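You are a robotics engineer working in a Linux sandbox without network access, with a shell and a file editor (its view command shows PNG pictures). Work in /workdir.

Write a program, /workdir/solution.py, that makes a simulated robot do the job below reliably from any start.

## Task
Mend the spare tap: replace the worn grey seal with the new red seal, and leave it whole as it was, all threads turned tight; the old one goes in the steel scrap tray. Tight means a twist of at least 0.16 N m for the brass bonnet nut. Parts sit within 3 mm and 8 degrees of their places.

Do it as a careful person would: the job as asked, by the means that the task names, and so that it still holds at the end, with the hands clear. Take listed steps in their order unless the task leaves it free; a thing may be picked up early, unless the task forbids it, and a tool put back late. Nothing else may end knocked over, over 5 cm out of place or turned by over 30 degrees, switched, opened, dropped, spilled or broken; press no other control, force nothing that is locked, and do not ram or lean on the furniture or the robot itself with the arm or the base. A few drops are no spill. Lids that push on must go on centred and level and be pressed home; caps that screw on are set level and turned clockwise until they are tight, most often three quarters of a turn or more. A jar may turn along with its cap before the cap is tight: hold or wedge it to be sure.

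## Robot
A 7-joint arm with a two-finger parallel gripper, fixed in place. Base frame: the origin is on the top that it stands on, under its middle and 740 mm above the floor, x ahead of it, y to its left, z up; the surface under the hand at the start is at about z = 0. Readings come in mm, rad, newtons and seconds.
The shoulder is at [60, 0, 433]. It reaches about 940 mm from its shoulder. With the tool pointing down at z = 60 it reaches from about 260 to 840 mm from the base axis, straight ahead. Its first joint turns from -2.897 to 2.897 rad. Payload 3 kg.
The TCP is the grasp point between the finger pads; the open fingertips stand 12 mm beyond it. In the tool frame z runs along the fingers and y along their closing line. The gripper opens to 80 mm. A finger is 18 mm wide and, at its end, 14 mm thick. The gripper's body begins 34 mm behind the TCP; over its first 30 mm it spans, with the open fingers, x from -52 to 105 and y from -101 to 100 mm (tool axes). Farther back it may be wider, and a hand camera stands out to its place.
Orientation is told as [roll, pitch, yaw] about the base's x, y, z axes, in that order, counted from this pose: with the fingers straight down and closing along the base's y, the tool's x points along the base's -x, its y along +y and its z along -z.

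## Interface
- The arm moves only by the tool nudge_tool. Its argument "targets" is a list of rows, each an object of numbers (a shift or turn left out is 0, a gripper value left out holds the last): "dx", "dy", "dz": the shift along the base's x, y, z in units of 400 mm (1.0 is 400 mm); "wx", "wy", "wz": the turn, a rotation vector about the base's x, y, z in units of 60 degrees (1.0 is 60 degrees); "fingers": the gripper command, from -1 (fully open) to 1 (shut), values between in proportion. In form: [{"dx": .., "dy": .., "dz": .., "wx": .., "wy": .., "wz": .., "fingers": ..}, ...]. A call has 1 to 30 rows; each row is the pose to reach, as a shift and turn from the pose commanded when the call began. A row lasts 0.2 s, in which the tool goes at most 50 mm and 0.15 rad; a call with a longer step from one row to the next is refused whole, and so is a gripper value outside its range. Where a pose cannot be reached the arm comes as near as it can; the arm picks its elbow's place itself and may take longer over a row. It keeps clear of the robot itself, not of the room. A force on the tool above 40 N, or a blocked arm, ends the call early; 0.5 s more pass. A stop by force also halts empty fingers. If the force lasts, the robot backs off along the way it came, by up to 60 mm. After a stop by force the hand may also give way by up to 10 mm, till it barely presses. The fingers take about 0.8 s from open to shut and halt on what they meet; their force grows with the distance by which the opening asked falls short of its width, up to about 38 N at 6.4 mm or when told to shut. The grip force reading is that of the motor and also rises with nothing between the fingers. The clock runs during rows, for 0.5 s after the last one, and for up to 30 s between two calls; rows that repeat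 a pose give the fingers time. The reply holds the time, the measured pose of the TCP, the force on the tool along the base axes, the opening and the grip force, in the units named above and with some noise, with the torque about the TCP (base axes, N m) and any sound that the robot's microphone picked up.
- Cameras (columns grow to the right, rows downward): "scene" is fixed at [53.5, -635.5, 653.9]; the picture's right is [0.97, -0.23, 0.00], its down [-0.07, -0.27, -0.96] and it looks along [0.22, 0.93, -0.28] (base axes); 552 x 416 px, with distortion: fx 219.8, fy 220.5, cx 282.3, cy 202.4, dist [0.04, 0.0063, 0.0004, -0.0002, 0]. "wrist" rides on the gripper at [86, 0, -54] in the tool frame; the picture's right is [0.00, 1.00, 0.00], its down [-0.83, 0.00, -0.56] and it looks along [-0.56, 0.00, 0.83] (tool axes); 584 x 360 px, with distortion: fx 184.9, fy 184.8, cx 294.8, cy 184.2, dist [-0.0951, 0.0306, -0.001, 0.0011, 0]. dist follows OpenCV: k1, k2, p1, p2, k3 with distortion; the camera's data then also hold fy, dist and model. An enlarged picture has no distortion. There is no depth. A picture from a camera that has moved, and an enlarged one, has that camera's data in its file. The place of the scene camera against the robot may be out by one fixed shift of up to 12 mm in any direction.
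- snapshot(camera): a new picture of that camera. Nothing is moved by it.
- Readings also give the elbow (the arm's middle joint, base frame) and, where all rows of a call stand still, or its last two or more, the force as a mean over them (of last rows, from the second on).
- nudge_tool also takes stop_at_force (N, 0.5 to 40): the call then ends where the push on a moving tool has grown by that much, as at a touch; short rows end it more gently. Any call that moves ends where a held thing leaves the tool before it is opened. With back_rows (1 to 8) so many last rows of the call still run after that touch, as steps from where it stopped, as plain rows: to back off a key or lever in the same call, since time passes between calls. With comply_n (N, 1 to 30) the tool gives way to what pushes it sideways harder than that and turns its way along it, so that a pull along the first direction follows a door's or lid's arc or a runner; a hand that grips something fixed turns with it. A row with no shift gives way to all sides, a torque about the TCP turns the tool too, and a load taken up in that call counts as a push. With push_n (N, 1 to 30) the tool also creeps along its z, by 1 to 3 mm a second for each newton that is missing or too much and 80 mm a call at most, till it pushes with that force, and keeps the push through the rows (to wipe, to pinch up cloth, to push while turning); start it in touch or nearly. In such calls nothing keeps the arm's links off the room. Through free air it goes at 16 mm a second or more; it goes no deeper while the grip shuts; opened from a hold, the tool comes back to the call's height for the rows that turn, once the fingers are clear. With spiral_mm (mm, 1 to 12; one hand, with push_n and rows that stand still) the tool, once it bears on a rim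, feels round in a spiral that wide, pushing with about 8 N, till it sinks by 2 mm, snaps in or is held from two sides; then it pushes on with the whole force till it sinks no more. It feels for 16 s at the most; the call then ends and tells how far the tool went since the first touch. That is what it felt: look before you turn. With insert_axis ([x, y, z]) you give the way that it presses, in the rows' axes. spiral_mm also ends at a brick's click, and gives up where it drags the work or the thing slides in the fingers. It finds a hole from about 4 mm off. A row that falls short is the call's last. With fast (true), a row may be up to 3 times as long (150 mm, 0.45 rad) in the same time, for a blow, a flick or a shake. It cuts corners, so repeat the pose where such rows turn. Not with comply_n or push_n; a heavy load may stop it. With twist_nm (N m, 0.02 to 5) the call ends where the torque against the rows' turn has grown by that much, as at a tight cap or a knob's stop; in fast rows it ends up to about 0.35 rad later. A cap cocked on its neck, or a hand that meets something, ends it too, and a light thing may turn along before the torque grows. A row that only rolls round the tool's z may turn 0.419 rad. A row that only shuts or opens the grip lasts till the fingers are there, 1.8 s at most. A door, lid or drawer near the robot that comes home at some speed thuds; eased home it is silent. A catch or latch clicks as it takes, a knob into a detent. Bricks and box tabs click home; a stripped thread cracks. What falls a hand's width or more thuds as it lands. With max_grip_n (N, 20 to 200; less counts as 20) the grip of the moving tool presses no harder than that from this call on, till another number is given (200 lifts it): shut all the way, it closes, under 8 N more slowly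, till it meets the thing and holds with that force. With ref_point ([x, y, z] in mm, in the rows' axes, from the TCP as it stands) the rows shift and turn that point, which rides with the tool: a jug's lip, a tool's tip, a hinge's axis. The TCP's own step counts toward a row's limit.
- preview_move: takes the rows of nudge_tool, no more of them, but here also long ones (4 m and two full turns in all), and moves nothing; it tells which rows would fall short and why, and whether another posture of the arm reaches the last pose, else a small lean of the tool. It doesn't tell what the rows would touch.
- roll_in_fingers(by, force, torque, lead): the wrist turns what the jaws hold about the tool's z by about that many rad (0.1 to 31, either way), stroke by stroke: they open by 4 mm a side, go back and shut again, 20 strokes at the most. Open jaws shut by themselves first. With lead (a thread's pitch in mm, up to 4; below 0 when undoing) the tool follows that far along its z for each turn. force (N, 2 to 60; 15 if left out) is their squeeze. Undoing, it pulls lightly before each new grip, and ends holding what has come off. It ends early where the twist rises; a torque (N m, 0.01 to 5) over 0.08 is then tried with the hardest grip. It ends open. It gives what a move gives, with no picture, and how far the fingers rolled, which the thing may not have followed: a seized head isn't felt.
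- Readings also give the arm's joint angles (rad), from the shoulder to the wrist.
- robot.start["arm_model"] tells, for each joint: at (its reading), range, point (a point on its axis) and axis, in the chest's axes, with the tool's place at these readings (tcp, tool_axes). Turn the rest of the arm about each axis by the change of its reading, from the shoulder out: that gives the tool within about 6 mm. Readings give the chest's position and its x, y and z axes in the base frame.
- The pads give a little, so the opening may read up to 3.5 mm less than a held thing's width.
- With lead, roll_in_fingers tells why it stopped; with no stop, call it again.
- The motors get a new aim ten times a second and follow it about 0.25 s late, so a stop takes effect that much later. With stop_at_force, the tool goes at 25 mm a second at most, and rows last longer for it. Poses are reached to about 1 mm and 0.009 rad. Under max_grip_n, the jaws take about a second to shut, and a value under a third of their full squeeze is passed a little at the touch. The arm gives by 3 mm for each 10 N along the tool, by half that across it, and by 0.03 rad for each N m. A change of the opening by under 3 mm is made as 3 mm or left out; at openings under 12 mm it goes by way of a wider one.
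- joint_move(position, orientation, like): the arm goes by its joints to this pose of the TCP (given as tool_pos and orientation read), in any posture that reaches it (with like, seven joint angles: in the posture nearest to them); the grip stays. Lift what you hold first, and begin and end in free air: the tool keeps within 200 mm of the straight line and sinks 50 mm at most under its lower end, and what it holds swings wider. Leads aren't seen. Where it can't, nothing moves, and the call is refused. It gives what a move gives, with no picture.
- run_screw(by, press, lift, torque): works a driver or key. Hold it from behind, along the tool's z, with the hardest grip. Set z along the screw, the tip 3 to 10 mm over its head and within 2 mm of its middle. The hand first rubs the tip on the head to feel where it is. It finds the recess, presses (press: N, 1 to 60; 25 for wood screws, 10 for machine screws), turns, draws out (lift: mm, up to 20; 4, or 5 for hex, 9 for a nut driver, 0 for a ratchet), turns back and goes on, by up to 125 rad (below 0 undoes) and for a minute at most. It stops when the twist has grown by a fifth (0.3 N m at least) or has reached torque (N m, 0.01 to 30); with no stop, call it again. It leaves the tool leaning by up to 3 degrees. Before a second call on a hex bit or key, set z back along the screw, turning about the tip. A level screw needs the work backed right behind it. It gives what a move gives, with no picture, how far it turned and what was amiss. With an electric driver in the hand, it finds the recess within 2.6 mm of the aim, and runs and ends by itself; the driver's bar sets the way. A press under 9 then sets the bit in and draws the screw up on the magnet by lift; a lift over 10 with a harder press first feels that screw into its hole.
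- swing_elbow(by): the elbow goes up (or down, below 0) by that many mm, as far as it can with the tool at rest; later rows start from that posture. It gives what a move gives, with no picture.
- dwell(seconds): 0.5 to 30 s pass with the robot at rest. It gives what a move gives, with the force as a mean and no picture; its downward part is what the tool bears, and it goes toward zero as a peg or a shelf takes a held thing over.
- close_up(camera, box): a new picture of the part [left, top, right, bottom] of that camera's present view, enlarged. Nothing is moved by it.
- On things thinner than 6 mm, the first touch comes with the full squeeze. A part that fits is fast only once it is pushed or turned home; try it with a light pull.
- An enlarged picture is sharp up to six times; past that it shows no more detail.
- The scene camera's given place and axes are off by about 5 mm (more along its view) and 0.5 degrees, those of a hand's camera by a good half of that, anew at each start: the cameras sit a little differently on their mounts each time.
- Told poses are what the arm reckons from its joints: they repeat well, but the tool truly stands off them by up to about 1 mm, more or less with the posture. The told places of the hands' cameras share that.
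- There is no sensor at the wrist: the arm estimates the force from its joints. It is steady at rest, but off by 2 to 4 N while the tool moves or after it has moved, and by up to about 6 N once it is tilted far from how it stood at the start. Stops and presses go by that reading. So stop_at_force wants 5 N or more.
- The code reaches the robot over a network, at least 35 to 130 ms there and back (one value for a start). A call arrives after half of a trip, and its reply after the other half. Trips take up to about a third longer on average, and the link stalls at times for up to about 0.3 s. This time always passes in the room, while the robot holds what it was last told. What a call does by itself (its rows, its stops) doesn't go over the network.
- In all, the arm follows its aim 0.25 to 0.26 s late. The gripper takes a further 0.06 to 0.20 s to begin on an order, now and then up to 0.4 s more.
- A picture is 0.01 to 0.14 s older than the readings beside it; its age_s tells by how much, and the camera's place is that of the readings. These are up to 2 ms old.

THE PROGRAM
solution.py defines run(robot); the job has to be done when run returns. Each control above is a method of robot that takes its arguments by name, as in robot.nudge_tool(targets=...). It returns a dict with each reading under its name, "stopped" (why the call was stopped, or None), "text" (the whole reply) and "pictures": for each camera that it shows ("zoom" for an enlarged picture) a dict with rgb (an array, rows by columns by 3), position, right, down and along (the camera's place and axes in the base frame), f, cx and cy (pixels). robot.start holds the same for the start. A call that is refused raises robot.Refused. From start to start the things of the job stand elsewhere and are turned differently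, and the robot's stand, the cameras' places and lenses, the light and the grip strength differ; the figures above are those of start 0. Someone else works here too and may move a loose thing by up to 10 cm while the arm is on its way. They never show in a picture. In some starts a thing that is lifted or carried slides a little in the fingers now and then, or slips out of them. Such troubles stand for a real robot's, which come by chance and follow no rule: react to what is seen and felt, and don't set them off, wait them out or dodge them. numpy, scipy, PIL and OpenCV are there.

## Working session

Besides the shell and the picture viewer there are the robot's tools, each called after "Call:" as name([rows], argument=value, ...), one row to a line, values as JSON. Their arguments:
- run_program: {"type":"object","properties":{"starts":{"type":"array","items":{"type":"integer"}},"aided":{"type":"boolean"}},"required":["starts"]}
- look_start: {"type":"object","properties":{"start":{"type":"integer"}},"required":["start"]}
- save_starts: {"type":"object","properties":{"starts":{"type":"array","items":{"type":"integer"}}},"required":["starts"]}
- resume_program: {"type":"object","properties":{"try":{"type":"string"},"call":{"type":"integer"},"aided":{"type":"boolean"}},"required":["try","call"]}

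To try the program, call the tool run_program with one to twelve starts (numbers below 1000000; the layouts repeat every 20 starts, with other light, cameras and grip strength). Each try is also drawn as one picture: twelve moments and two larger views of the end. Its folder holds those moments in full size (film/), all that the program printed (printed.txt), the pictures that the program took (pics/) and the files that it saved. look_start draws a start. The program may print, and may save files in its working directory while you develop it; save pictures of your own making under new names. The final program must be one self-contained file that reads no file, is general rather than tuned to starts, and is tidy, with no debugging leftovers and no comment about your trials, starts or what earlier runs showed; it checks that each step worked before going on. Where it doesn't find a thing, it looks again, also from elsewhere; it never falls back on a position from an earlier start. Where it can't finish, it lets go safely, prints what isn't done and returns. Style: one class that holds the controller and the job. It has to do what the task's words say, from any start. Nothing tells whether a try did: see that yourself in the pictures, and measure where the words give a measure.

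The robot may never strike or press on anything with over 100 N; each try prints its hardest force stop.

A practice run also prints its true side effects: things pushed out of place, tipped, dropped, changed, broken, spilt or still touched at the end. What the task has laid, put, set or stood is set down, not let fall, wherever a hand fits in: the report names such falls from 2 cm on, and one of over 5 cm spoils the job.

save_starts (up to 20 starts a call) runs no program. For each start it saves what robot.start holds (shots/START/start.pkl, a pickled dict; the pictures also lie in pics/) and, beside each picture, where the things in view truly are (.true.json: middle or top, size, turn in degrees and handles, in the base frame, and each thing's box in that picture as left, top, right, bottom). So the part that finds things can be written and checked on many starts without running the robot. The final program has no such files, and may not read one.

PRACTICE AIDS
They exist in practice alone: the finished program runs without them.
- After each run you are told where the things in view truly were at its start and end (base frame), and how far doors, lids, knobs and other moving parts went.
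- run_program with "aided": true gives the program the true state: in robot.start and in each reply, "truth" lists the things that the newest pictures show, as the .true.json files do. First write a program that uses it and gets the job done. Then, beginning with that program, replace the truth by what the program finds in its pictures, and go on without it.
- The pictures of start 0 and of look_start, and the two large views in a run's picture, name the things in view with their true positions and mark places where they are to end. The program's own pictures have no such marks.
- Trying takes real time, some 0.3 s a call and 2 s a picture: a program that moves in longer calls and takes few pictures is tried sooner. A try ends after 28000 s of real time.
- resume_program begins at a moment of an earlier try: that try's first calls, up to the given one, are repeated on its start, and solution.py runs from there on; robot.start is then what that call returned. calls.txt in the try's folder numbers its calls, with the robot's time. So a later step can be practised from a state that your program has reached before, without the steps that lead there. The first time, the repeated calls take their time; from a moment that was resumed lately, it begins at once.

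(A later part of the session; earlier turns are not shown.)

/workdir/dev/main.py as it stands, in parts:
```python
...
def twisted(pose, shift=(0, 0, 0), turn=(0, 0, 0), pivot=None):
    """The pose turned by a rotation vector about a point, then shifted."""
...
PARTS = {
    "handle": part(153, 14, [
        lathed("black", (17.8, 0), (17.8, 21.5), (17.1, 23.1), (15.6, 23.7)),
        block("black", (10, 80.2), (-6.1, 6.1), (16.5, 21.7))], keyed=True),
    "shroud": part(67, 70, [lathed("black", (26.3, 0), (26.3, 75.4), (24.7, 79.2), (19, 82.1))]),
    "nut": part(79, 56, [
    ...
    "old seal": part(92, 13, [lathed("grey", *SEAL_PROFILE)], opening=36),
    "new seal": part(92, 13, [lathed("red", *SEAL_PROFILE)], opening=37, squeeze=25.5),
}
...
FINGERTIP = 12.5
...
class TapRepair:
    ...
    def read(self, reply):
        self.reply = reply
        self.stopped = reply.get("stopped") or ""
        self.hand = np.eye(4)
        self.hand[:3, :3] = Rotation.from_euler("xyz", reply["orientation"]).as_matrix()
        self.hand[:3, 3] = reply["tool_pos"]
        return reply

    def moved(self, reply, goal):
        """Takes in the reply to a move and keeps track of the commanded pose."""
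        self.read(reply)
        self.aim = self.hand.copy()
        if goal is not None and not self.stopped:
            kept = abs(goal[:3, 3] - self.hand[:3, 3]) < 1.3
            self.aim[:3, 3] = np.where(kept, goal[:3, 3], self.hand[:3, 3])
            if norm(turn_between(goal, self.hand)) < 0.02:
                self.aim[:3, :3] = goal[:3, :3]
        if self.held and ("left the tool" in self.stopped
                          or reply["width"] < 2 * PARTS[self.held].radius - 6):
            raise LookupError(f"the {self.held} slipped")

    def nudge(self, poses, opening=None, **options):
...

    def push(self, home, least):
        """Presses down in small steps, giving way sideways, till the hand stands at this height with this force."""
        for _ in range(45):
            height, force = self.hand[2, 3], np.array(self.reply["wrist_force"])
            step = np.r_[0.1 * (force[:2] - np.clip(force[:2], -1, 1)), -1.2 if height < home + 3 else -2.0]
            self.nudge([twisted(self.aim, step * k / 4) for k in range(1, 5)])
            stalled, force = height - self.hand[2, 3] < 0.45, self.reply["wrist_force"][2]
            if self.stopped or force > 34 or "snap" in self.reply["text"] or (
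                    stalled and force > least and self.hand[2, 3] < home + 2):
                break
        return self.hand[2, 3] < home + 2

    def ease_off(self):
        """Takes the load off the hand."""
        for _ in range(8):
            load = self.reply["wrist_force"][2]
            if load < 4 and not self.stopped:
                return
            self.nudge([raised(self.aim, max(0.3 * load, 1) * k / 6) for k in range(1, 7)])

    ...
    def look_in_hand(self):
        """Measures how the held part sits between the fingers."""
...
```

```bash
cd /workdir && sed -n 330,900p dev/main.py
```

```text
            points += [apply(self.tap, np.vstack([
                circle(27, 79, 16), circle(16, 111, 12), spout + [0, 10, 0], spout - [0, 10, 0],
                apply(frame(yaw=-0.35), lattice(np.linspace(-68, 68, 12), np.linspace(-36, 36, 7), [22]))]))]
        if self.leaflet is not None:
            heights = np.linspace(0, 265, 16)
            points += [apply(self.leaflet, lattice(np.linspace(-215, 215, 30), [depth], [height]))
                       for height in heights for depth in (height * 0.364, 193 - height * 0.364)]
        if self.tray is not None and "tray" not in without:
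            points += [apply(self.tray, lattice(np.linspace(-55, 55, 10), np.linspace(-45, 45, 8), [22]))]
        for name, place in self.places.items():
            if name not in without:
                for piece in PARTS[name].pieces:
                    corners = piece.points[::4] if len(piece.points) > 8 else piece.points
                    middle = piece.points.mean(0)
                    points += [apply(place, corners), apply(place, (corners + middle) / 2)]
        return np.vstack(points)

    def clearance(self, obstacles, hand, width, carried=None):
        """Distance between the hand, with what it carries, and the obstacles."""
        x, y, z = apply(inv(hand), obstacles).T
        boxes = [(-10, 10, width / 2 + 15, -FINGERTIP), (-14, 14, width / 2 + 28, 8),
                 (-14, 14, width / 2 + 50, 20), (-36, 36, 102, 34), (-107, 54, 26, 34)]
        if carried:
            grip = self.grip if carried == self.held else frame((0, 0, -PARTS[carried].grasp))
            corners = apply(grip, np.vstack([piece.points for piece in PARTS[carried].pieces]))
            boxes.append((corners[:, 0].min(), corners[:, 0].max(), abs(corners[:, 1]).max(), corners[:, 2].min()))
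        nearest = np.inf
        for back, front, side, bottom in boxes:
            gaps = np.array([np.maximum(back - x, x - front), abs(y) - side, bottom - z])
            nearest = min(nearest, (norm(np.maximum(gaps, 0), axis=0) + np.minimum(gaps.max(0), 0)).min())
        return nearest

    def roomiest(self, position, headings, width, without, carried=None):
        """The hand's pose at a place, with the heading that has most room and suits the wrist."""
        obstacles = self.obstacles(without)
        choices = []
        for heading, cost in headings:
            swing = abs(self.wrist_swing(position, heading))
            if swing < 2.72:
                hand = self.upright(position, heading)
                room = self.clearance(obstacles, hand, width, carried)
                choices.append((cost + 8 * max(0, swing - 1.8) - min(room, 30), room, hand))
        return min(choices, key=lambda choice: choice[0])

    def parking_pose(self, name):
        """The hand's pose for standing a part on the bare table, near the tap and out of the way."""
        spec = PARTS[name]
        spots = []
        for spot in apply(self.tap, np.vstack([circle(radius, 0, 40) for radius in range(110, 291, 20)])):
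            distance = self.bearing(spot)[1]
            if not 330 < distance < 690:
                continue
            cost = 0.3 * norm(spot - self.tap[:3, 3]) + 0.5 * max(0, 380 - distance)
            cost += 4 * max(0, 110 - self.table_margin(spot))
            cost += max(0, 150 - norm(spot - self.tray[:3, 3]))
            cost += max(0, 220 + apply(inv(self.leaflet), spot)[1])
            for other, place in self.places.items():
                if not self.on_tap(other):
                    cost += max(0, (150 if other == "new seal" else 110) - norm(spot - place[:3, 3]))
            spots.append((cost, spot))
        headings = [(self.heading_for(name) + turn, abs(turn)) for turn in np.arange(-3, 3.1, 0.3)]
        best = None
        for cost, spot in sorted(spots, key=lambda entry: entry[0]):
            if best and cost - 180 > best[0]:
                break
            extra, room, hand = self.roomiest(spot + [0, 0, spec.grasp], headings, spec.opening, (), name)
            if room > 8 and (best is None or cost + 6 * extra < best[0]):
                best = cost + 6 * extra, hand
        if best is None:
            raise RuntimeError(f"there is no room to put the {name} down")
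        return best[1]

    # ------------------------------------------------------------------ seeing

    def view(self, picture, on_wrist=True):
        """A picture with its camera, whose frame has x to the right, y down and z along the view."""
        camera = frame(picture["position"])
        camera[:3, :3] = np.transpose([picture["right"], picture["down"], picture["along"]])
        return SimpleNamespace(
            rgb=picture["rgb"], camera=self.hand @ self.mount if on_wrist else camera, hand=self.hand,
            focal=np.array([picture["f"], picture.get("fy", picture["f"])], float),
            middle=np.array([picture["cx"], picture["cy"]], float),
            distortion=picture.get("dist"), width=self.reply["width"], maps={})

    @staticmethod
    def moved_to(view, camera):
        return SimpleNamespace(**{**vars(view), "camera": camera})

    def snapshot(self, camera="wrist"):
        return self.view(self.robot.snapshot(camera=camera)["pictures"][camera], camera == "wrist")

    def close_up(self, points):
        """An enlarged picture from the wrist that takes in these points."""
        size = np.array(self.lens.rgb.shape[1::-1], float)
        pixels = self.project(self.moved_to(self.lens, self.hand @ self.mount), points)
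        low, high = np.clip([pixels.min(0), pixels.max(0)], 0, size)
        span = size * np.clip(((high - low) / size).max(), 1 / 6, 1)
        corner = np.clip((low + high - span) / 2, 0, size - span)
        reply = self.robot.close_up(camera="wrist", box=[int(v) for v in (*corner, *(corner + span))])
        return self.view(reply["pictures"]["zoom"])

    @staticmethod
    def scale_at(view, point):
        """Pixels per mm at a point."""
        return view.focal[0] / max(apply(inv(view.camera), point)[2], 20)

    @staticmethod
    def project(view, points):
        local = (np.asarray(points, float) - view.camera[:3, 3]) @ view.camera[:3, :3]
        depth = np.maximum(local[..., 2], 1.0)
        x, y = local[..., 0] / depth, local[..., 1] / depth
        if view.distortion is not None:
            k1, k2, p1, p2, k3 = view.distortion
            square = np.minimum(x * x + y * y, 9)
            radial = 1 + square * (k1 + square * (k2 + square * k3))
            x, y = (x * radial + 2 * p1 * x * y + p2 * (square + 2 * x * x),
                    y * radial + 2 * p2 * x * y + p1 * (square + 2 * y * y))
        return np.stack([x, y], -1) * view.focal + view.middle

    @staticmethod
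    def sample(image, pixels, outside=None):
        pixels = pixels.astype(np.float32)
        border = cv2.BORDER_REPLICATE if outside is None else cv2.BORDER_CONSTANT
        return cv2.remap(image, pixels[..., 0], pixels[..., 1], cv2.INTER_LINEAR,
                         borderMode=border, borderValue=(outside or 0,) * 4)

    @staticmethod
    def likeness(view, colour):
        """A map that is high where the picture has this colour."""
        if colour not in view.maps:
            red, green, blue = cv2.split(cv2.GaussianBlur(view.rgb.astype(np.float32), (0, 0), 1.0))
            total = red + green + blue + 30
            if colour in ("black", "grey"):
                view.maps[colour] = -0.4 * np.log(np.maximum(np.maximum(red, green), blue) + 20)
            else:
                view.maps[colour] = {"brass": 0.7 * (red + green - 2 * blue), "blue": blue - red,
                                     "white": red - blue, "red": red - green}[colour] / total
        return view.maps[colour]

    def outline(self, view, pieces, pose, others):
        """For each piece its colour, visible points of its outline and their normals in the picture."""
        for piece in pieces:
            pixels = self.project(view, apply(pose, piece.points))
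            ring = ConvexHull(pixels, qhull_options="QJ").vertices
            sides = pixels[np.roll(ring, -1)] - pixels[ring]
            lengths = norm(sides, axis=1) + 1e-9
            run = np.r_[0, np.cumsum(lengths)]
            stations = np.arange(0.5, run[-1], max(4, run[-1] / 200))
            side = np.searchsorted(run, stations) - 1
            share = ((stations - run[side]) / lengths[side])[:, None]
            points = piece.points[ring[side]] * (1 - share) + piece.points[np.roll(ring, -1)[side]] * share
            normals = sides[side][:, ::-1] * [1, -1] / lengths[side, None]
            visible = np.ones(len(points), bool)
            backed = np.zeros(len(points), bool)
            for other, place in [(p, pose) for p in pieces if p is not piece] + others:
                eye = apply(inv(place), view.camera[:3, 3])
                slope = (apply(inv(place) @ pose, points) - eye) @ other.planes[:, :3].T
                crossing = (0.6 - other.planes[:, 3] - other.planes[:, :3] @ eye) / np.where(slope == 0, 1e-9, slope)
                enters = np.where(slope < 0, crossing, -9).max(1)
                hit = enters < np.where(slope >= 0, crossing, 9).min(1)
                visible &= ~(hit & ((enters < 1) | (other.colour == piece.colour)))
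                backed |= hit & (other.colour == "blue")
            if piece.colour == "white":
                visible &= backed
            inside = self.project(view, apply(pose, points))
            visible &= ((inside > 4) & (inside < np.array(view.rgb.shape[1::-1]) - 5)).all(1)
            if visible.any():
                yield piece.colour, points[visible], normals[visible]

    def edges(self, view, pieces, pose, others, reach):
        """Outline points, their normals, the nearest edges of the right colour and how clear these are."""
        steps = np.arange(-reach - 3, reach + 4)
        found = []
        for colour, points, normals in self.outline(view, pieces, pose, others):
            points = apply(pose, points)
            pixels = self.project(view, points)
            profiles = self.sample(self.likeness(view, colour), pixels[:, None] + normals[:, None] * steps[:, None])
            fall = -gaussian_filter1d(profiles, 1.3, axis=1, order=1)
            merit = np.minimum(fall, 0.04 + 0.1 * fall) * np.exp(-0.5 * (steps / reach) ** 2)
            best = merit[:, 1:-1].argmax(1) + 1
            before, peak, after = (fall[np.arange(len(best)), best + k] for k in (-1, 0, 1))
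            offset = steps[best] + np.clip(0.5 * (before - after) / np.minimum(before - 2 * peak + after, -1e-9), -1, 1)
            found.append((points, normals, pixels + normals * offset[:, None], np.clip(peak / 0.01 - 0.5, 0, 1)))
        return [np.concatenate(column) for column in zip(*found)]

    def fit(self, view, name, pose, freedom, reaches=(5, 3, 2, 1.2, 0.8, 0.8)):
        """Moves a part's model onto its edges in a picture.

        freedom lists the shifts (0 to 2) and turns (3 to 5) allowed, along the hand's axes.
        Gives the pose and the share of the outline that lies on an edge.
        """
        pieces = PARTS[name].pieces
        others = [(piece, self.tap) for piece in TAP_BODY]
        others += [(piece, place) for other, place in self.places.items()
                   if other != name for piece in PARTS[other].pieces
                   if not self.on_tap(other) or PARTS[other].seat < PARTS[name].seat and other != "cartridge"]
        half = view.width / 2
        for side in (-1, 1):
            corners = [(x, side * (half + y), z) for x in (-9, 9)
                       for y, z in ((0, -FINGERTIP), (14, -FINGERTIP), (0, 14), (22, 14))]
            others.append((solid("black", corners), view.hand))
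        others.append((block("grey", (-22, 22), (-100, 100), (33.5, 60)), view.hand))
        axes = view.hand[:3, :3] if name == self.held else frame(yaw=yaw_of(view.hand))[:3, :3]
        modes = np.kron(np.diag([1, 1 / 30]), axes.T)[list(freedom)]
        for reach in reaches:
            centre = apply(pose, pieces[0].points.mean(0))
            scale = self.scale_at(view, centre)
            found = self.edges(view, pieces, pose, others, max(2, int(reach * scale)))
            if not found or len(found[0]) < 12:
                return pose, 0.0
            points, normals, targets, clarity = found
            pixels = self.project(view, points)
            misses = ((targets - pixels) * normals).sum(1) / scale
            slopes = np.stack([
                ((self.project(view, points + 0.1 * (mode[:3] + np.cross(mode[3:], points - centre))) - pixels)
                 * normals).sum(1) / (0.1 * scale) for mode in modes], 1)
            change = np.zeros(len(modes))
            for spread in (1, 0.6, 0.4, 0.3, 0.25):
                weights = clarity / (1 + ((misses - slopes @ change) / (spread * reach)) ** 2) ** 2
                change = np.linalg.solve((slopes.T * weights) @ slopes + 0.05 * np.eye(len(modes)),
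                                         (slopes.T * weights) @ misses)
            motion = change @ modes
            pose = twisted(pose, motion[:3], motion[3:], centre)
        return pose, float(np.mean((abs(misses - slopes @ change) < max(0.6, 1 / scale)) & (clarity > 0.3)))

    def close_up_of(self, name, pose, margin=8):
        corners = apply(pose, np.vstack([piece.points for piece in PARTS[name].pieces]))
        return self.close_up(np.vstack([corners + margin * way for way in (*np.eye(3), *-np.eye(3))]))

    def measure(self, name):
        """Looks closely at a resting part and puts its place right."""
        guess = self.places[name]
        view = self.close_up_of(name, guess)
        freedom = ((2,) if self.on_tap(name) else (0, 1)) + (5,) * PARTS[name].keyed
        pose, match = self.fit(view, name, guess, freedom)
        if match < 0.6:
            raise LookupError(f"the {name} is not where it was")
        return pose

    def look_in_hand(self):
        """Measures how the held part sits between the fingers."""
        name, guess = self.held, self.hand @ self.grip
        view = self.close_up_of(name, guess)
        freedom = (0, 1) + (5,) * PARTS[name].keyed
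        pose, match = self.fit(view, name, guess, freedom)
        if match < 0.8 or norm(pose[:3, 3] - guess[:3, 3]) > 1.5:
            pose, match = self.fit(view, name, guess, freedom + (2, 4))
        if match < 0.6:
            raise LookupError(f"the {name} is not in the hand")
        self.grip = inv(view.hand) @ pose

    def find_dots(self, view, centre, leeway):
        """Pixels of the blue and the red dot on the handle, or None."""
        red, green, blue = cv2.split(cv2.GaussianBlur(view.rgb.astype(np.float32), (0, 0), 1.0))
        scale = self.scale_at(view, centre)
        radius = 2.2 * scale
        rows, columns = np.indices(red.shape)
        around = self.project(view, centre)
        dots = []
        for tint in (blue - red, red - green):
            blobs = cv2.GaussianBlur(tint, (0, 0), 0.6 * radius) - cv2.GaussianBlur(tint, (0, 0), 1.8 * radius)
            blobs[np.hypot(columns - around[0], rows - around[1]) > leeway * scale] = 0
            row, column = np.unravel_index(blobs.argmax(), blobs.shape)
            distance = np.hypot(columns - column, rows - row) / radius
            ground = np.median(tint[(distance > 1.5) & (distance < 2.2)])
            contrast = np.median(tint[distance < 0.4]) - ground
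            if contrast < 6:
                return None
            weights = (np.clip((tint - ground) / contrast, 0.25, 0.75) - 0.25) * (distance < 1.5)
            dots.append([(weights * columns).sum() / weights.sum(), (weights * rows).sum() / weights.sum()])
            around, leeway = dots[0], 13
        return np.array(dots)

    def calibrate(self, sightings):
        """Finds the tap's pose and the error of the camera's mount from the dots as seen from all sides."""
        def misses(x):
            dots = apply(frame([x[6], x[7], 0], x[8]), DOTS)
            mount = twisted(self.mount, x[:3], x[3:6] / 200)
            rows = [x[:6] * [0.02, 0.02, 0.02, 0.06, 0.06, 0.06]]
            for view, pixels in sightings:
                view = self.moved_to(view, view.hand @ mount)
                rows.append((self.project(view, dots) - pixels).ravel() / self.scale_at(view, dots[0]))
            return np.concatenate(rows)

        starts = [np.r_[np.zeros(6), self.tap[:2, 3], yaw] for yaw in (0, 2.1, 4.2)]
        best = min((least_squares(misses, x, loss="soft_l1", f_scale=0.3) for x in starts), key=lambda r: r.cost)
        if np.median(abs(best.fun)) > 0.5:
            raise RuntimeError("the tap could not be measured")
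        self.mount = twisted(self.mount, best.x[:3], best.x[3:6] / 200)
        self.tap = frame([best.x[6], best.x[7], 0], best.x[8])

    # ----------------------------------------------------------------- the job

    def survey(self):
        """Finds the tap, measures it from all sides and maps what stands round it."""
        centre = self.find_tap()
        self.tap = frame([*centre, 0])
        azimuth = self.bearing(centre)[0]
        swings = [2.35, 0.8, -0.8, -2.35]
        if self.wrist_swing(self.aim[:3, 3], yaw_of(self.aim)) < 0:
            swings.reverse()
        views, sightings = [], []
        top = np.r_[centre, DOTS[0, 2]]
        for z, swing in zip([350] * 4 + [255, 205] * 2, swings + swings[::-1]):
            hand = self.upright([*centre, z], azimuth - swing - WRIST_MIDDLE)
            if views:
                self.jump(hand)
            else:
                self.travel(hand, 80)
            if z == 350:
                views.append(self.snapshot())
            view = self.close_up(top + circle(25, 0))
            dots = self.find_dots(view, top, 20)
            if dots is not None:
                sightings.append((view, dots))
        if len(sightings) < 6:
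            raise RuntimeError("the tap could not be measured")
        self.calibrate(sightings)
        self.places = {name: raised(self.tap, spec.seat) for name, spec in PARTS.items() if name != "new seal"}
        self.map_table([self.moved_to(view, view.hand @ self.mount) for view in views])
        spout = yaw_of(self.tap)
        self.heading = min(spout, spout + np.pi, key=lambda heading: abs(self.wrist_swing(centre, heading)))
        self.keyed_heading = min(spout + np.linspace(-0.5, 0.5, 11), key=lambda heading: abs(heading - spout) + 3 * max(
            0, abs(self.wrist_swing(centre, heading)) - 2.4))

    def heading_for(self, name):
        """The hand's heading at the tap; the camera is to see the keyed parts from the back."""
        return self.keyed_heading if PARTS[name].keyed else self.heading

    def grasp_pose(self, name):
        """The hand's pose for gripping a part where it is now."""
        spec, place = PARTS[name], self.places[name]
        if self.on_tap(name):
            return self.upright([*self.tap[:2, 3], place[2, 3] + spec.grasp], self.heading_for(name))
        position = apply(place, [0, 0, spec.grasp])
        if spec.keyed:
            spout = yaw_of(self.tap)
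            offset = wrap(self.keyed_heading - spout)
            headings = [(yaw_of(place) + turn, 10 * abs(turn - offset)) for turn in np.linspace(-0.5, 0.5, 11)
                        if abs(self.wrist_swing(self.tap[:3, 3], spout + turn)) < 2.72]
        else:
            usual = self.heading + (yaw_of(place) - yaw_of(self.tap)) * (name == "shroud")
            headings = [(usual + turn, 2 * abs(turn)) for turn in np.arange(-3.1, 3.2, 0.1)]
        _, room, hand = self.roomiest(position, headings, spec.opening, [name])
        if room < 0:
            raise RuntimeError(f"there is no room for the hand at the {name}")
        return hand

    def over(self, name, hand):
        """The pose from which the hand sees a part that it would grip at this pose."""
        spec = PARTS[name]
        return self.upright(hand[:3, 3] + [0, 0, spec.height - spec.grasp + 36
                                           + 26 * (name in ("nut", "shroud") and self.on_tap(name))], yaw_of(hand))

    def reach_for(self, name):
        """Looks at a part and brings the open fingers round it."""
        spec = PARTS[name]
        for _ in range(3):
            self.travel(self.over(name, self.grasp_pose(name)), spec.opening)
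            if name == "handle" and self.on_tap(name):
                break
            before, self.places[name] = self.places[name], self.measure(name)
            if norm(before[:2, 3] - self.places[name][:2, 3]) < 5:
                break
        hand = self.grasp_pose(name)
        self.go(self.over(name, hand))
        if name.endswith("seal"):
            floor = spec.seat if self.on_tap(name) else 0
            self.lower(raised(hand, floor + FINGERTIP - hand[2, 3]), beyond=4)
            if self.hand[2, 3] > floor + FINGERTIP + 4:
                raise LookupError(f"the fingers met something over the {name}")
            self.slide(raised(hand, self.hand[2, 3] + 1.3 - hand[2, 3]))
        elif not self.slide(hand, step=5, stop_at_force=10) and self.hand[2, 3] > hand[2, 3] + 3:
            raise LookupError(f"the fingers met something over the {name}")

    def close_on(self, name):
        spec = PARTS[name]
        self.fingers(spec.squeeze)
        if self.reply["width"] < 2 * spec.radius - 6:
            raise LookupError(f"the fingers missed the {name}")
        self.held, self.grip = name, inv(self.hand) @ self.places.pop(name)

    def pick(self, name):
        """Takes a part from the tap or the table and checks how it sits in the hand."""
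        if self.held == name:
            return
        self.reach_for(name)
        from_tap = self.on_tap(name)
        if name == "nut" and not self.nut_undone:
            self.unscrew()
        else:
            self.close_on(name)
        if from_tap:
            goal = raised(self.aim, 20)
            if not any(self.slide(goal, step=2) for _ in range(3)):
                raise RuntimeError(f"the {name} does not come off")
            self.go(raised(self.aim, max(0, self.tap_top() + 12 - self.underside())), step=15)
        else:
            self.rise(14)
        self.look_in_hand()

    def unscrew(self):
        for _ in range(10):
            if "come off" in self.roll(-2 * np.pi):
                self.nut_undone = True
                self.places["nut"] = frame([*self.tap[:2, 3], self.hand[2, 3] - PARTS["nut"].grasp], yaw_of(self.hand))
                self.close_on("nut")
                self.rise(6)
                self.turn_back()
                return
            self.turn_back()
        raise RuntimeError("the nut does not come undone")

    def tap_top(self):
        return max([111] + [place[2, 3] + PARTS[name].height for name, place in self.places.items()
                            if self.on_tap(name)])

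    def underside(self):
        """Height of the held part's underside."""
        return (self.hand @ self.grip)[2, 3]

    def carrying_to(self, position, heading, yaw=None):
        """The hand's pose that has the held part upright at a place, and a keyed one at this yaw."""
        level = frame(yaw=heading + yaw_of(self.grip) if yaw is None else yaw)
        if tilt_of(self.grip) < 0.025:
            hand = frame(yaw=yaw_of(level) - yaw_of(self.grip))
        else:
            hand = level @ inv(self.grip)
        hand[:3, 3] = position - hand[:3, :3] @ self.grip[:3, 3]
        return hand

    def release(self):
        """Lets the held part go and rises to where it can be seen."""
        name, pose = self.held, self.hand @ self.grip
        self.held = None
        self.places[name] = frame(pose[:3, 3], yaw_of(pose))
        self.fingers(PARTS[name].opening)
        self.go(self.over(name, frame(pose[:3, 3] + [0, 0, PARTS[name].grasp], yaw_of(self.aim))), step=15)

    def park(self, name):
        """Stands the held part on the table."""
        hand = self.parking_pose(name)
        spot = np.r_[hand[:2, 3], 0]
        self.travel(raised(self.carrying_to(spot, yaw_of(hand)), 14))
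        self.look_in_hand()
        self.lower(self.carrying_to(spot, yaw_of(hand)), beyond=5)
        self.release()
        self.places[name] = self.measure(name)

    def take_off(self, name):
        if self.held or self.on_tap(name):
            self.pick(name)
            self.park(name)

    def scrap(self, name):
        """Takes the old seal off its post and lays it in the tray."""
        if not self.held and self.in_tray(name):
            return
        self.pick(name)
        for _ in range(4):
            headings = [(self.heading + turn, abs(turn)) for turn in np.arange(-3.1, 3.2, 0.1)]
            spots = apply(self.tray, lattice([-16, 0, 16], [-8, 0, 8], [4 + FINGERTIP]))
            choices = [self.roomiest(spot, headings, PARTS[name].opening, ["tray"]) for spot in spots]
            _, _, hand = min(choices, key=lambda choice: choice[0] + 40 * tilt_of(choice[2])
                             + 0.3 * norm(choice[2][:2, 3] - self.tray[:2, 3]))
            self.travel(self.upright(hand[:3, 3] + [0, 0, 45], yaw_of(hand)))
            before = self.tray
            self.find_tray()
            if norm(before[:2, 3] - self.tray[:2, 3]) < 8:
                break
        self.look_in_hand()
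        self.lower(raised(hand, max(0, 4 - (hand @ self.grip)[2, 3])), beyond=6)
        self.rise(1.5)
        self.release()
        self.places[name][2, 3] = 4
        self.places[name] = self.measure(name)
        if not self.in_tray(name):
            raise LookupError("the old seal is not in the tray")

    def in_tray(self, name):
        return (abs(apply(inv(self.tray), self.places[name][:3, 3])) < [45, 35, 15]).all()

    def put_on(self, name):
        """Fetches a part, sets it on the tap and drives it home."""
        spec = PARTS[name]
        self.pick(name)
        heading, yaw = self.heading_for(name), yaw_of(self.tap) if spec.keyed else None
        hover = np.r_[self.tap[:2, 3], self.tap_top() + 12]
        self.travel(self.carrying_to(hover, heading, yaw))
        self.look_in_hand()
        self.go(self.carrying_to(hover, heading, yaw))
        rest = spec.seat + {"new seal": 16, "nut": 6}.get(name, 0)
        goal = self.carrying_to(np.r_[self.tap[:2, 3], rest], heading, yaw)
        self.lower(goal, beyond=2 if name == "new seal" else 3)
        if self.underside() > rest + 3.5:
            raise RuntimeError(f"the {name} does not go on")
        if name == "new seal":
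            self.press_seal_home()
        else:
            self.push(goal[2, 3], {"cartridge": 12, "nut": 4, "shroud": 30, "handle": 18}[name])
            self.ease_off()
            if name == "nut":
                self.tighten()
            else:
                self.release()
        self.places[name] = raised(self.tap, spec.seat)
        self.travel(self.over(name, self.grasp_pose(name)))
        height = self.measure(name)[2, 3]
        if abs(height - spec.seat) > 2.5:
            raise RuntimeError(f"the {name} is not home")

    def press_seal_home(self):
        self.release()
        self.fingers(17)
        self.lower(self.upright([*self.tap[:2, 3], self.places["new seal"][2, 3] + 9 + FINGERTIP], self.heading))
        self.push(100.5 + FINGERTIP, 6)
        self.ease_off()
        self.go(self.upright([*self.tap[:2, 3], 140], self.heading), step=6)

    def tighten(self):
        self.held = None
        for _ in range(8):
            tight = "torque asked for" in self.roll(2 * np.pi, torque=TIGHT)
            self.turn_back()
            if tight:
                self.go(self.upright([*self.tap[:2, 3], 200], self.heading), step=15)
                return
        raise RuntimeError("the nut does not come tight")

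    def recover(self, name):
        """Finds out where a part has got to."""
        if self.held:
            self.places[name] = self.hand @ self.grip
            self.held = None
        self.fingers(PARTS[name].opening)
        self.rise(40)
        self.find_part(name)

    def attempt(self, step, name):
        for _ in range(6):
            try:
                return step(name)
            except LookupError as trouble:
                print(f"{trouble}; looking for it")
                self.recover(name)
        raise RuntimeError(f"the {name} could not be handled")

    def run(self):
        steps = [(self.take_off, name) for name in ("handle", "shroud", "nut", "cartridge")]
        steps += [(self.scrap, "old seal")]
        steps += [(self.put_on, name) for name in ("new seal", "cartridge", "nut", "shroud", "handle")]
        try:
            self.survey()
            while steps:
                self.attempt(*steps[0])
                steps.pop(0)
            self.rise(80)
            print("The tap is mended.")
        except (RuntimeError, self.robot.Refused) as trouble:
            print(f"Stopped: {trouble}. Not done:",
                  ", ".join(f"{step.__name__.replace('_', ' ')} the {name}" for step, name in steps))


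def run(robot):
    TapRepair(robot).run()
```

```bash
cd /workdir && cat dev/debug.py && cat dev/build.sh && cat dev/x1.py && cat dev/off.py && cat dev/data.py && cat p && ls . runs 2>/dev/null | head -60
```

```text
# ============================ development harness ============================
import sys, io, pickle, traceback, time as _time
TN = {"handle": "black tap handle", "shroud": "black shroud", "nut": "brass bonnet nut", "cartridge": "blue tap cartridge", "old seal": "worn grey seal", "new seal": "new red seal"}
def _r(x, n=1): return np.round(np.asarray(x, float), n).tolist()
class Logged(TapRepair):
    def __init__(s, robot):
        s.truth = {}; s.log = []; s.now = None; s.events = []
        class Spy:
            def __getattr__(_, k):
                f = getattr(robot, k)
                if k not in ('snapshot', 'close_up'): return f
                def g(**a): r = f(**a); s.note(r); return r
                return g
        s.note(robot.start)
        super().__init__(Spy())
    def stack(s):
        f = sys._getframe(2); o = []
        while f:
            n = f.f_code.co_name
            if n not in ('run', 'attempt', 'moved', 'nudge', 'read', '<genexpr>', '<module>', 'view', 'close_up', 'close_up_of', '<listcomp>', '<lambda>') and hasattr(TapRepair, n) and (not o or o[-1] != n): o.append(n)
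            f = f.f_back
        return '/'.join(o[::-1])
    def note(s, reply):
        if reply.get('truth') is not None and reply.get('pictures'):
            s.now = reply['truth']
            for t in reply['truth']: s.truth[t['name']] = t
        return reply
    def moved(s, reply, goal):
        r = reply
        extra = [l[:150] for l in r['text'].split('\n') if l.split(':')[0] not in ('time', 'tool_pos', 'orientation', 'wrist_force', 'torque', 'width', 'grip_force', 'joint angles', 'elbow', 'chest position', 'chest axes', "joints allow a turn about the tool's z of", 'mean force')]
        q = r['joint angles']
        print(f"{r['time']:.0f}", s.stack(), r['tool_pos'], 'F', r['wrist_force'], 'w', r['width'], r['grip_force'], 'q', _r([q[2], q[4], q[6]], 2), *extra)
        super().moved(reply, goal)
    def view(s, picture, on_wrist=True):
        v = super().view(picture, on_wrist)
        q = {k: x for k, x in picture.items() if k != 'rgb'}; q['png'] = cv2.imencode('.png', picture['rgb'])[1]
        s.log.append(dict(tag=s.stack(), name=getattr(s, 'cur', None), pic=q, hand=s.hand.copy(), width=s.reply['width'], truth=s.now, q=s.reply['joint angles'], wrist=on_wrist,
                          state=dict(tap=getattr(s, 'tap', None), tray=getattr(s, 'tray', None), leaflet=getattr(s, 'leaflet', None), places={k: p.copy() for k, p in getattr(s, 'places', {}).items()}, held=getattr(s, 'held', None), grip=getattr(s, 'grip', None), mount=getattr(s, 'mount', None), heading=getattr(s, 'heading', None), keyed_heading=getattr(s, 'keyed_heading', None))))
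        return v
    def true_pose(s, name, fresh=False):
        t = next((t for t in s.now or [] if t['name'] == TN[name]), None) if fresh else s.truth.get(TN[name])
        if t is None: return None, None
        yaw = np.radians(t['yaw'] + 90); c = np.array(t['centre'], float) - frame(yaw=yaw)[:3, :3] @ [{'handle': 31, 'cartridge': -2.3}.get(name, 0), 0, PARTS[name].height / 2]
        if name == 'handle' and t['tilt'] < 20: c[2] += 31 * np.sin(np.radians(t['tilt'])); c[:2] -= 12 * np.sin(np.radians(t['tilt'])) * np.array([np.cos(yaw), np.sin(yaw)])
        return frame(c, yaw), t
    def report(s, what, name, pose, match):
        T, t = s.true_pose(name, True); D = inv(s.hand) @ pose
        m = f"   {what} {name} match {match:.2f} at {_r(pose[:3, 3])} rel {_r(D[:3, 3])} rot {_r(np.degrees(Rotation.from_matrix(D[:3, :3]).as_euler('ZYX')[:2]))}"
        if T is not None: m += f" | err {_r(D[:3, 3] - (inv(s.hand) @ T)[:3, 3])} yaw {np.degrees(wrap(yaw_of(pose) - yaw_of(T))):.1f} truetilt {t['tilt']}"
        print(m); s.log[-1].setdefault('fits', []).append((name, pose, match))
    def fit(s, view, name, pose, freedom, *a, **k):
        p, m = super().fit(view, name, pose, freedom, *a, **k)
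        if not a and not k: s.report('fit', name, p, m)
        return p, m
    def calibrate(s, sightings):
        super().calibrate(sightings); T, t = s.true_pose('shroud')
        print('   cal', _r(s.mount[:3, 3], 1), 'tap', _r(s.tap[:2, 3]), round(np.degrees(yaw_of(s.tap)), 1), len(sightings), *([] if T is None else ['err', _r((inv(T) @ s.tap)[:2, 3]), round(np.degrees(wrap(yaw_of(s.tap) - yaw_of(T))), 1)]))
    def attempt(s, step, name):
        s.cur = name; print('=====', step.__name__, name); return super().attempt(step, name)
    def recover(s, name):
        print('EVENT', f"{s.reply['time']:.0f}", s.stack(), name, repr(sys.exc_info()[1])[12:60], 'hand', _r(s.hand[:3, 3], 0), 'w', s.reply['width'], '<-', traceback.extract_tb(sys.exc_info()[2])[1:][-6:] and '/'.join(f.name for f in traceback.extract_tb(sys.exc_info()[2])[1:] if f.name not in ('moved', 'nudge')))
        return super().recover(name)
class Aided(Logged):
    def look_in_hand(s):
        name, before = s.held, s.grip.copy()
        try: super().look_in_hand()
        except LookupError: pass
        T, t = s.true_pose(name, True); s.grip = before
        if T is None: raise LookupError('not seen in hand')
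        d = (inv(s.hand) @ T)[:3, 3] - before[:3, 3]; tilt = t['tilt'] - np.degrees(tilt_of(s.hand @ before))
        if norm(d) > 25: raise LookupError('not in hand')
        if norm(d) > 2.2 or abs(tilt) > (5.5 if name == 'handle' else 2.5):
            print('EVENT slide', f"{s.reply['time']:.0f}", s.stack(), name, _r(d), 'tilt', t['tilt'], 'dyaw', round(np.degrees(wrap(yaw_of(T) - yaw_of(s.hand @ before))), 1))
            s.grip[:3, 3] += d
    def measure(s, name):
        try: p = super().measure(name)
        except LookupError: p = None
        T, t = s.true_pose(name, True)
        if T is None or norm(T[:3, 3] - s.places[name][:3, 3]) > 8 or 8 < t['tilt'] < 172: raise LookupError('not where it was')
        if p is None or norm(p[:3, 3] - T[:3, 3]) > 2.5:
            print('EVENT misfit', s.stack(), name, None if p is None else _r(p[:3, 3] - T[:3, 3])); return T
        return p
    def find_tap(s):
        s.snapshot('scene')
        return np.array(s.truth['black shroud']['centre'][:2]) + np.random.default_rng(int(s.hand[0, 3])).uniform(-4, 4, 2)
    def map_table(s, views):
        L = s.truth.get('leaflet')
        s.leaflet = frame([*L['centre'][:2], 0], np.radians(L['yaw'])) @ frame([0, -96.5, 0]) if L else frame([0, 3000, 0])
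        if L and apply(inv(s.leaflet), s.tap[:3, 3])[1] > 96: s.leaflet = s.leaflet @ frame([0, 193, 0], np.pi)
        t = s.truth['scrap']; s.tray = frame([*t['top'][:2], 0], np.radians(t['yaw']))
        s.places['new seal'] = s.true_pose('new seal')[0]; s.places['new seal'][2, 3] = 0
    def table_margin(s, spot): return 200 if spot[0] > 0 else 0
    def find_tray(s):
        s.snapshot(); t = s.truth['scrap']; new = frame([*t['top'][:2], 0], np.radians(t['yaw']))
        if norm(new - s.tray) > 5: print('EVENT tray moved', _r(s.tray[:2, 3]), _r(new[:2, 3]), _r(s.hand[:3, 3]))
        s.tray = new
    def find_part(s, name):
        s.snapshot(); s.snapshot('scene'); old = s.places.pop(name)
        s.travel(s.upright([*old[:2, 3], 260], yaw_of(s.aim))); s.snapshot()
        T, t = s.true_pose(name); print('EVENT found', name, t['centre'], 'yaw', t['yaw'], 'tilt', t['tilt'], 'was', _r(old[:3, 3], 0), round(np.degrees(yaw_of(old))) - 90)
        if 12 < t['tilt'] < (168 if 'seal' in name else 181):
            s.travel(s.upright([*t['centre'][:2], 200], yaw_of(s.aim))); s.snapshot(); raise RuntimeError('tilted')
        s.places[name] = T
def run(robot):
    out = sys.stdout; sys.stdout = buf = io.StringIO(); t0 = _time.process_time()
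    j = (Aided if AIDED else Logged)(robot)
    try: j.run()
    except Exception: print('CRASH', traceback.format_exc()[-700:])
    finally:
        try: j.snapshot()
        except Exception: pass
        sys.stdout = out; text = buf.getvalue(); open('trace.txt', 'w').write(text); pickle.dump(j.log, open('log.pkl', 'wb'))
        for l in text.split('\n'):
            if l.startswith(('EVENT', 'Stopped', 'The tap')): print(l[:260].split('Not done')[0])
        if 'CRASH' in text: print(text[text.index('CRASH'):])
        print('cpu', round(_time.process_time() - t0))
#!/bin/bash
cd /workdir; (cat dev/main.py; echo "AIDED=${1:-0}"; cat dev/debug.py) > solution.py; python3 -c "import solution"

class X(Aided):
    def pull(s, what):
        o = []
        for k in range(7): s.nudge([raised(s.aim, 0.5 * j) for j in range(1, 5)]); o.append(f"{s.hand[2,3]:.1f}/{s.reply['wrist_force'][2]:.0f}")
        print('EVENT pull', what, *o)
    def run(s):
        s.survey(); s.reach_for('handle'); s.close_on('handle'); s.pull('first'); s.rise(14); s.put_on('handle')
        s.reach_for('handle'); s.close_on('handle'); s.pull('again'); s.rise(14)
        for n in ('handle', 'shroud', 'nut', 'cartridge'): s.attempt(s.take_off, n)
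        s.attempt(s.scrap, 'old seal'); s.attempt(s.pick, 'new seal'); c = s.tap[:2, 3]
        s.travel(s.carrying_to(np.r_[c, 123], s.heading)); out = []
        for k in range(10):
            s.lower(s.carrying_to(np.r_[c, 108], s.heading), 2); s.release(); s.fingers(17)
            s.lower(s.upright([*c, 129], s.heading), 4); ok = s.push(113, 6); F = s.reply['wrist_force']; o = f"{s.hand[2,3]:.1f}/{F[2]:.0f}/{norm(F[:2]):.0f}" + '!' * bool(s.stopped)
            s.ease_off(); s.go(s.upright([*c, 150], s.heading), step=6); s.fingers(37); s.snapshot(); T, t = s.true_pose('new seal', True)
            print('EVENT', o, t['centre'][2], t['tilt'])
            s.go(s.upright([*c, T[2, 3] + 14], s.heading), step=4); s.fingers(21); s.slide(s.upright([*c, 124.5], s.heading), step=1.5); s.fingers(37); s.go(s.upright([*c, 150], s.heading))
            s.snapshot(); T, t = s.true_pose('new seal', True); s.places['new seal'] = T
            s.go(s.upright([*c, T[2, 3] + 13], s.heading), step=4); s.close_on('new seal'); s.slide(s.upright([*c, 136], s.heading), step=2)
Aided = X
"""offline replay helpers"""
import sys; sys.path.insert(0,'/workdir/dev')
import importlib, main as M
from main import *
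from data import load, montage
TN = {"handle": "black tap handle", "shroud": "black shroud", "nut": "brass bonnet nut", "cartridge": "blue tap cartridge", "old seal": "worn grey seal", "new seal": "new red seal"}
def r(x,n=1): return np.round(np.asarray(x,float),n).tolist()
def truth(e,name): return next((t for t in e['truth'] or [] if t['name']==TN.get(name,name)),None)
def true_pose(e,name):
    t=truth(e,name)
    if t is None: return None
    yaw=np.radians(t['yaw']+90); pitch=np.radians(t['tilt']) if name=='handle' and t['tilt']<10 else 0
    R=frame(yaw=yaw,pitch=pitch)
    return frame(np.array(t['centre'],float)-R[:3,:3]@[{'handle':31,'cartridge':-2.3}.get(name,0),0,PARTS[name].height/2],yaw,pitch)
def job(L):
    j=object.__new__(TapRepair); e=L[0]; j.hand=e['hand']; j.reply={'width':e['width']}
    j.lens=j.view(e['pic'],False); j.mount=inv(j.hand)@j.lens.camera; j.places={}; j.held=j.grip=j.tap=j.tray=j.leaflet=None
    return j
def at(j,e,state=True):
    j.hand=e['hand']; j.reply={'width':e['width']}
    if state:
        for k,v in e['state'].items():
            if k!='mount': setattr(j,k,{a:b.copy() for a,b in v.items()} if k=='places' else v)
    return j.view(e['pic'],e['wrist'])
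def recal(j,L):
    S=[]; 
    for e in L:
        if e['tag']=='survey' and 'dist' not in e['pic']:
            v=at(j,e); d=j.find_dots(v,np.r_[j.tap[:2,3],177.5],20)
            if d is not None: S.append((v,d))
    j.calibrate(S); return S
def overlay(j,v,pieces,pose,col=(0,255,0),im=None):
    im=v.rgb.copy() if im is None else im
    for p in pieces:
        px=j.project(v,apply(pose,p.points)); h=cv2.convexHull((px*16).astype(np.int32))
        cv2.polylines(im,[h],True,col,1,cv2.LINE_AA,4)
    return im
import pickle,numpy as np,cv2,glob,os
def load(run):
    L=pickle.load(open(f'{run}/log.pkl','rb'))
    for e in L:
        if 'png' in e['pic']: e['pic']['rgb']=cv2.imdecode(e['pic'].pop('png'),1)
    return L
def montage(ims,cols=3,scale=1,out='/workdir/pics/g.png',labels=None,gamma=None):
    o=[]
    for i,im in enumerate(ims):
        im=np.asarray(im)
        if im.dtype!=np.uint8: im=np.clip(im,0,255).astype(np.uint8)
        if im.ndim==2: im=np.dstack([im]*3)
        im=im[...,::-1].copy()
        if gamma: im=np.clip(255*(im/255.)**gamma,0,255).astype(np.uint8)
        if scale!=1: im=cv2.resize(im,None,fx=scale,fy=scale,interpolation=cv2.INTER_AREA if scale<1 else cv2.INTER_CUBIC)
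        if labels: cv2.putText(im,str(labels[i]),(3,13),0,0.45,(0,255,255),1)
        o.append(im)
    h=max(i.shape[0] for i in o); w=max(i.shape[1] for i in o)
    o=[cv2.copyMakeBorder(i,0,h-i.shape[0],0,w-i.shape[1],0) for i in o]
    while len(o)%cols: o.append(o[0]*0)
    cv2.imwrite(out,np.vstack([np.hstack(o[k:k+cols]) for k in range(0,len(o),cols)]))
if __name__=='__main__':
    import sys,re
    pat=sys.argv[1]; cols=int(sys.argv[2]); sc=float(sys.argv[3]); ims=[];lab=[]
    for r in sys.argv[4:]:
        for e in load(r):
            if re.fullmatch(pat,e['tag']): ims.append(e['pic']['rgb']); lab.append(r.split('start')[-1]+' '+e['tag'])
    montage(ims,cols,sc,labels=lab)
#!/bin/bash
cd /workdir; PYTHONPATH=$PYTHONPATH:/workdir/dev exec python3 "$@"
.:
dev
p
pics
runs
shots
solution.py
start0

runs:
002_start0
003_start18
004_start0
005_start0
006_start0
007_start20
008_start20
009_start20
010_start40
011_start20
012_start20
013_start20
014_start1
014_start10
014_start2
015_start101
015_start102
015_start103
015_start104
016_start101
016_start102
017_start101
017_start102
018_start101
018_start102
019_start101
019_start102
019_start103
019_start104
019_start105
019_start106
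020_start101
020_start103
020_start105
021_start102
021_start105
021_start106
```

View /workdir/start0/pics/000_scene.png

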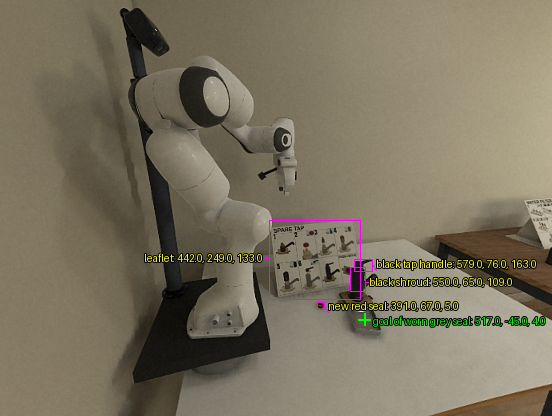

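View /workdir/start0/pics/000_wrist.png

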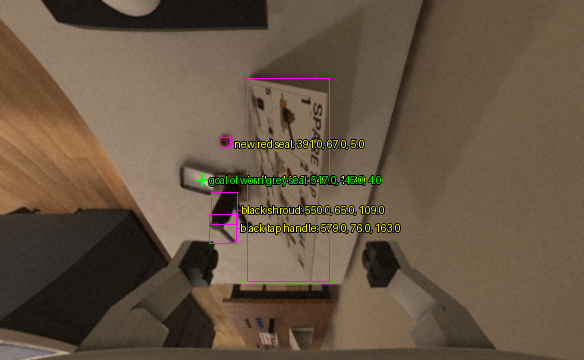

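```bash
cd /workdir && python3 - <<'E'
s=open('dev/main.py').read()
a=s.index('    def push(self, home, least):'); b=s.index('    def ease_off')
s=s[:a]+'''    def push(self, home, least):
        """Presses down in small steps, giving way sideways, till the hand stands at this height with this force."""
        for _ in range(45):
            height, force = self.hand[2, 3], np.array(self.reply["wrist_force"])
            step = np.r_[0.1 * (force[:2] - np.clip(force[:2], -1, 1)), -1.0 if height < home + 4 else -2.0]
            self.nudge([twisted(self.aim, step * k / 4) for k in range(1, 5)])
            height, force = self.hand[2, 3], self.reply["wrist_force"][2]
            if self.stopped or force > 34 or "snap" in self.reply["text"] or height < home - 4 or (
                    height < home + 2 and force > least):
                break
        return self.hand[2, 3] < home + 2

'''+s[b:]
s=s.replace('''        self.push(100.5 + FINGERTIP, 6)
''','''        self.push(100.5 + FINGERTIP, -9)
''')
s=s.replace('{"cartridge": 12, "nut": 4, "shroud": 30, "handle": 18}','{"cartridge": 27, "nut": 4, "shroud": 30, "handle": 24}')
s=s.replace('squeeze=25.5','squeeze=24.5')
s=s.replace('''reply["width"] < 2 * PARTS[self.held].radius - 6):''','''reply["width"] < 2 * PARTS[self.held].radius - 9):''')
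s=s.replace('''        if self.reply["width"] < 2 * spec.radius - 6:''','''        if self.reply["width"] < 2 * spec.radius - 9:''')
s=s.replace('''        if self.held:
            self.places[name] = self.hand @ self.grip
            self.held = None
        self.fingers''','''        if self.held:
            try:
                if self.reply["width"] > 2 * PARTS[name].radius - 9:
                    return self.look_in_hand()
            except LookupError:
                pass
            self.places[name] = self.hand @ self.grip
            self.held = None
        self.fingers''')
s=s.replace('''        if abs(height - spec.seat) > 2.5:''','''        if abs(height - spec.seat) > 2.5 + 1.5 * (name == "new seal"):''')
open('dev/main.py','w').write(s)
E
bash dev/build.sh 1 && echo ok
```

```text
ok
```

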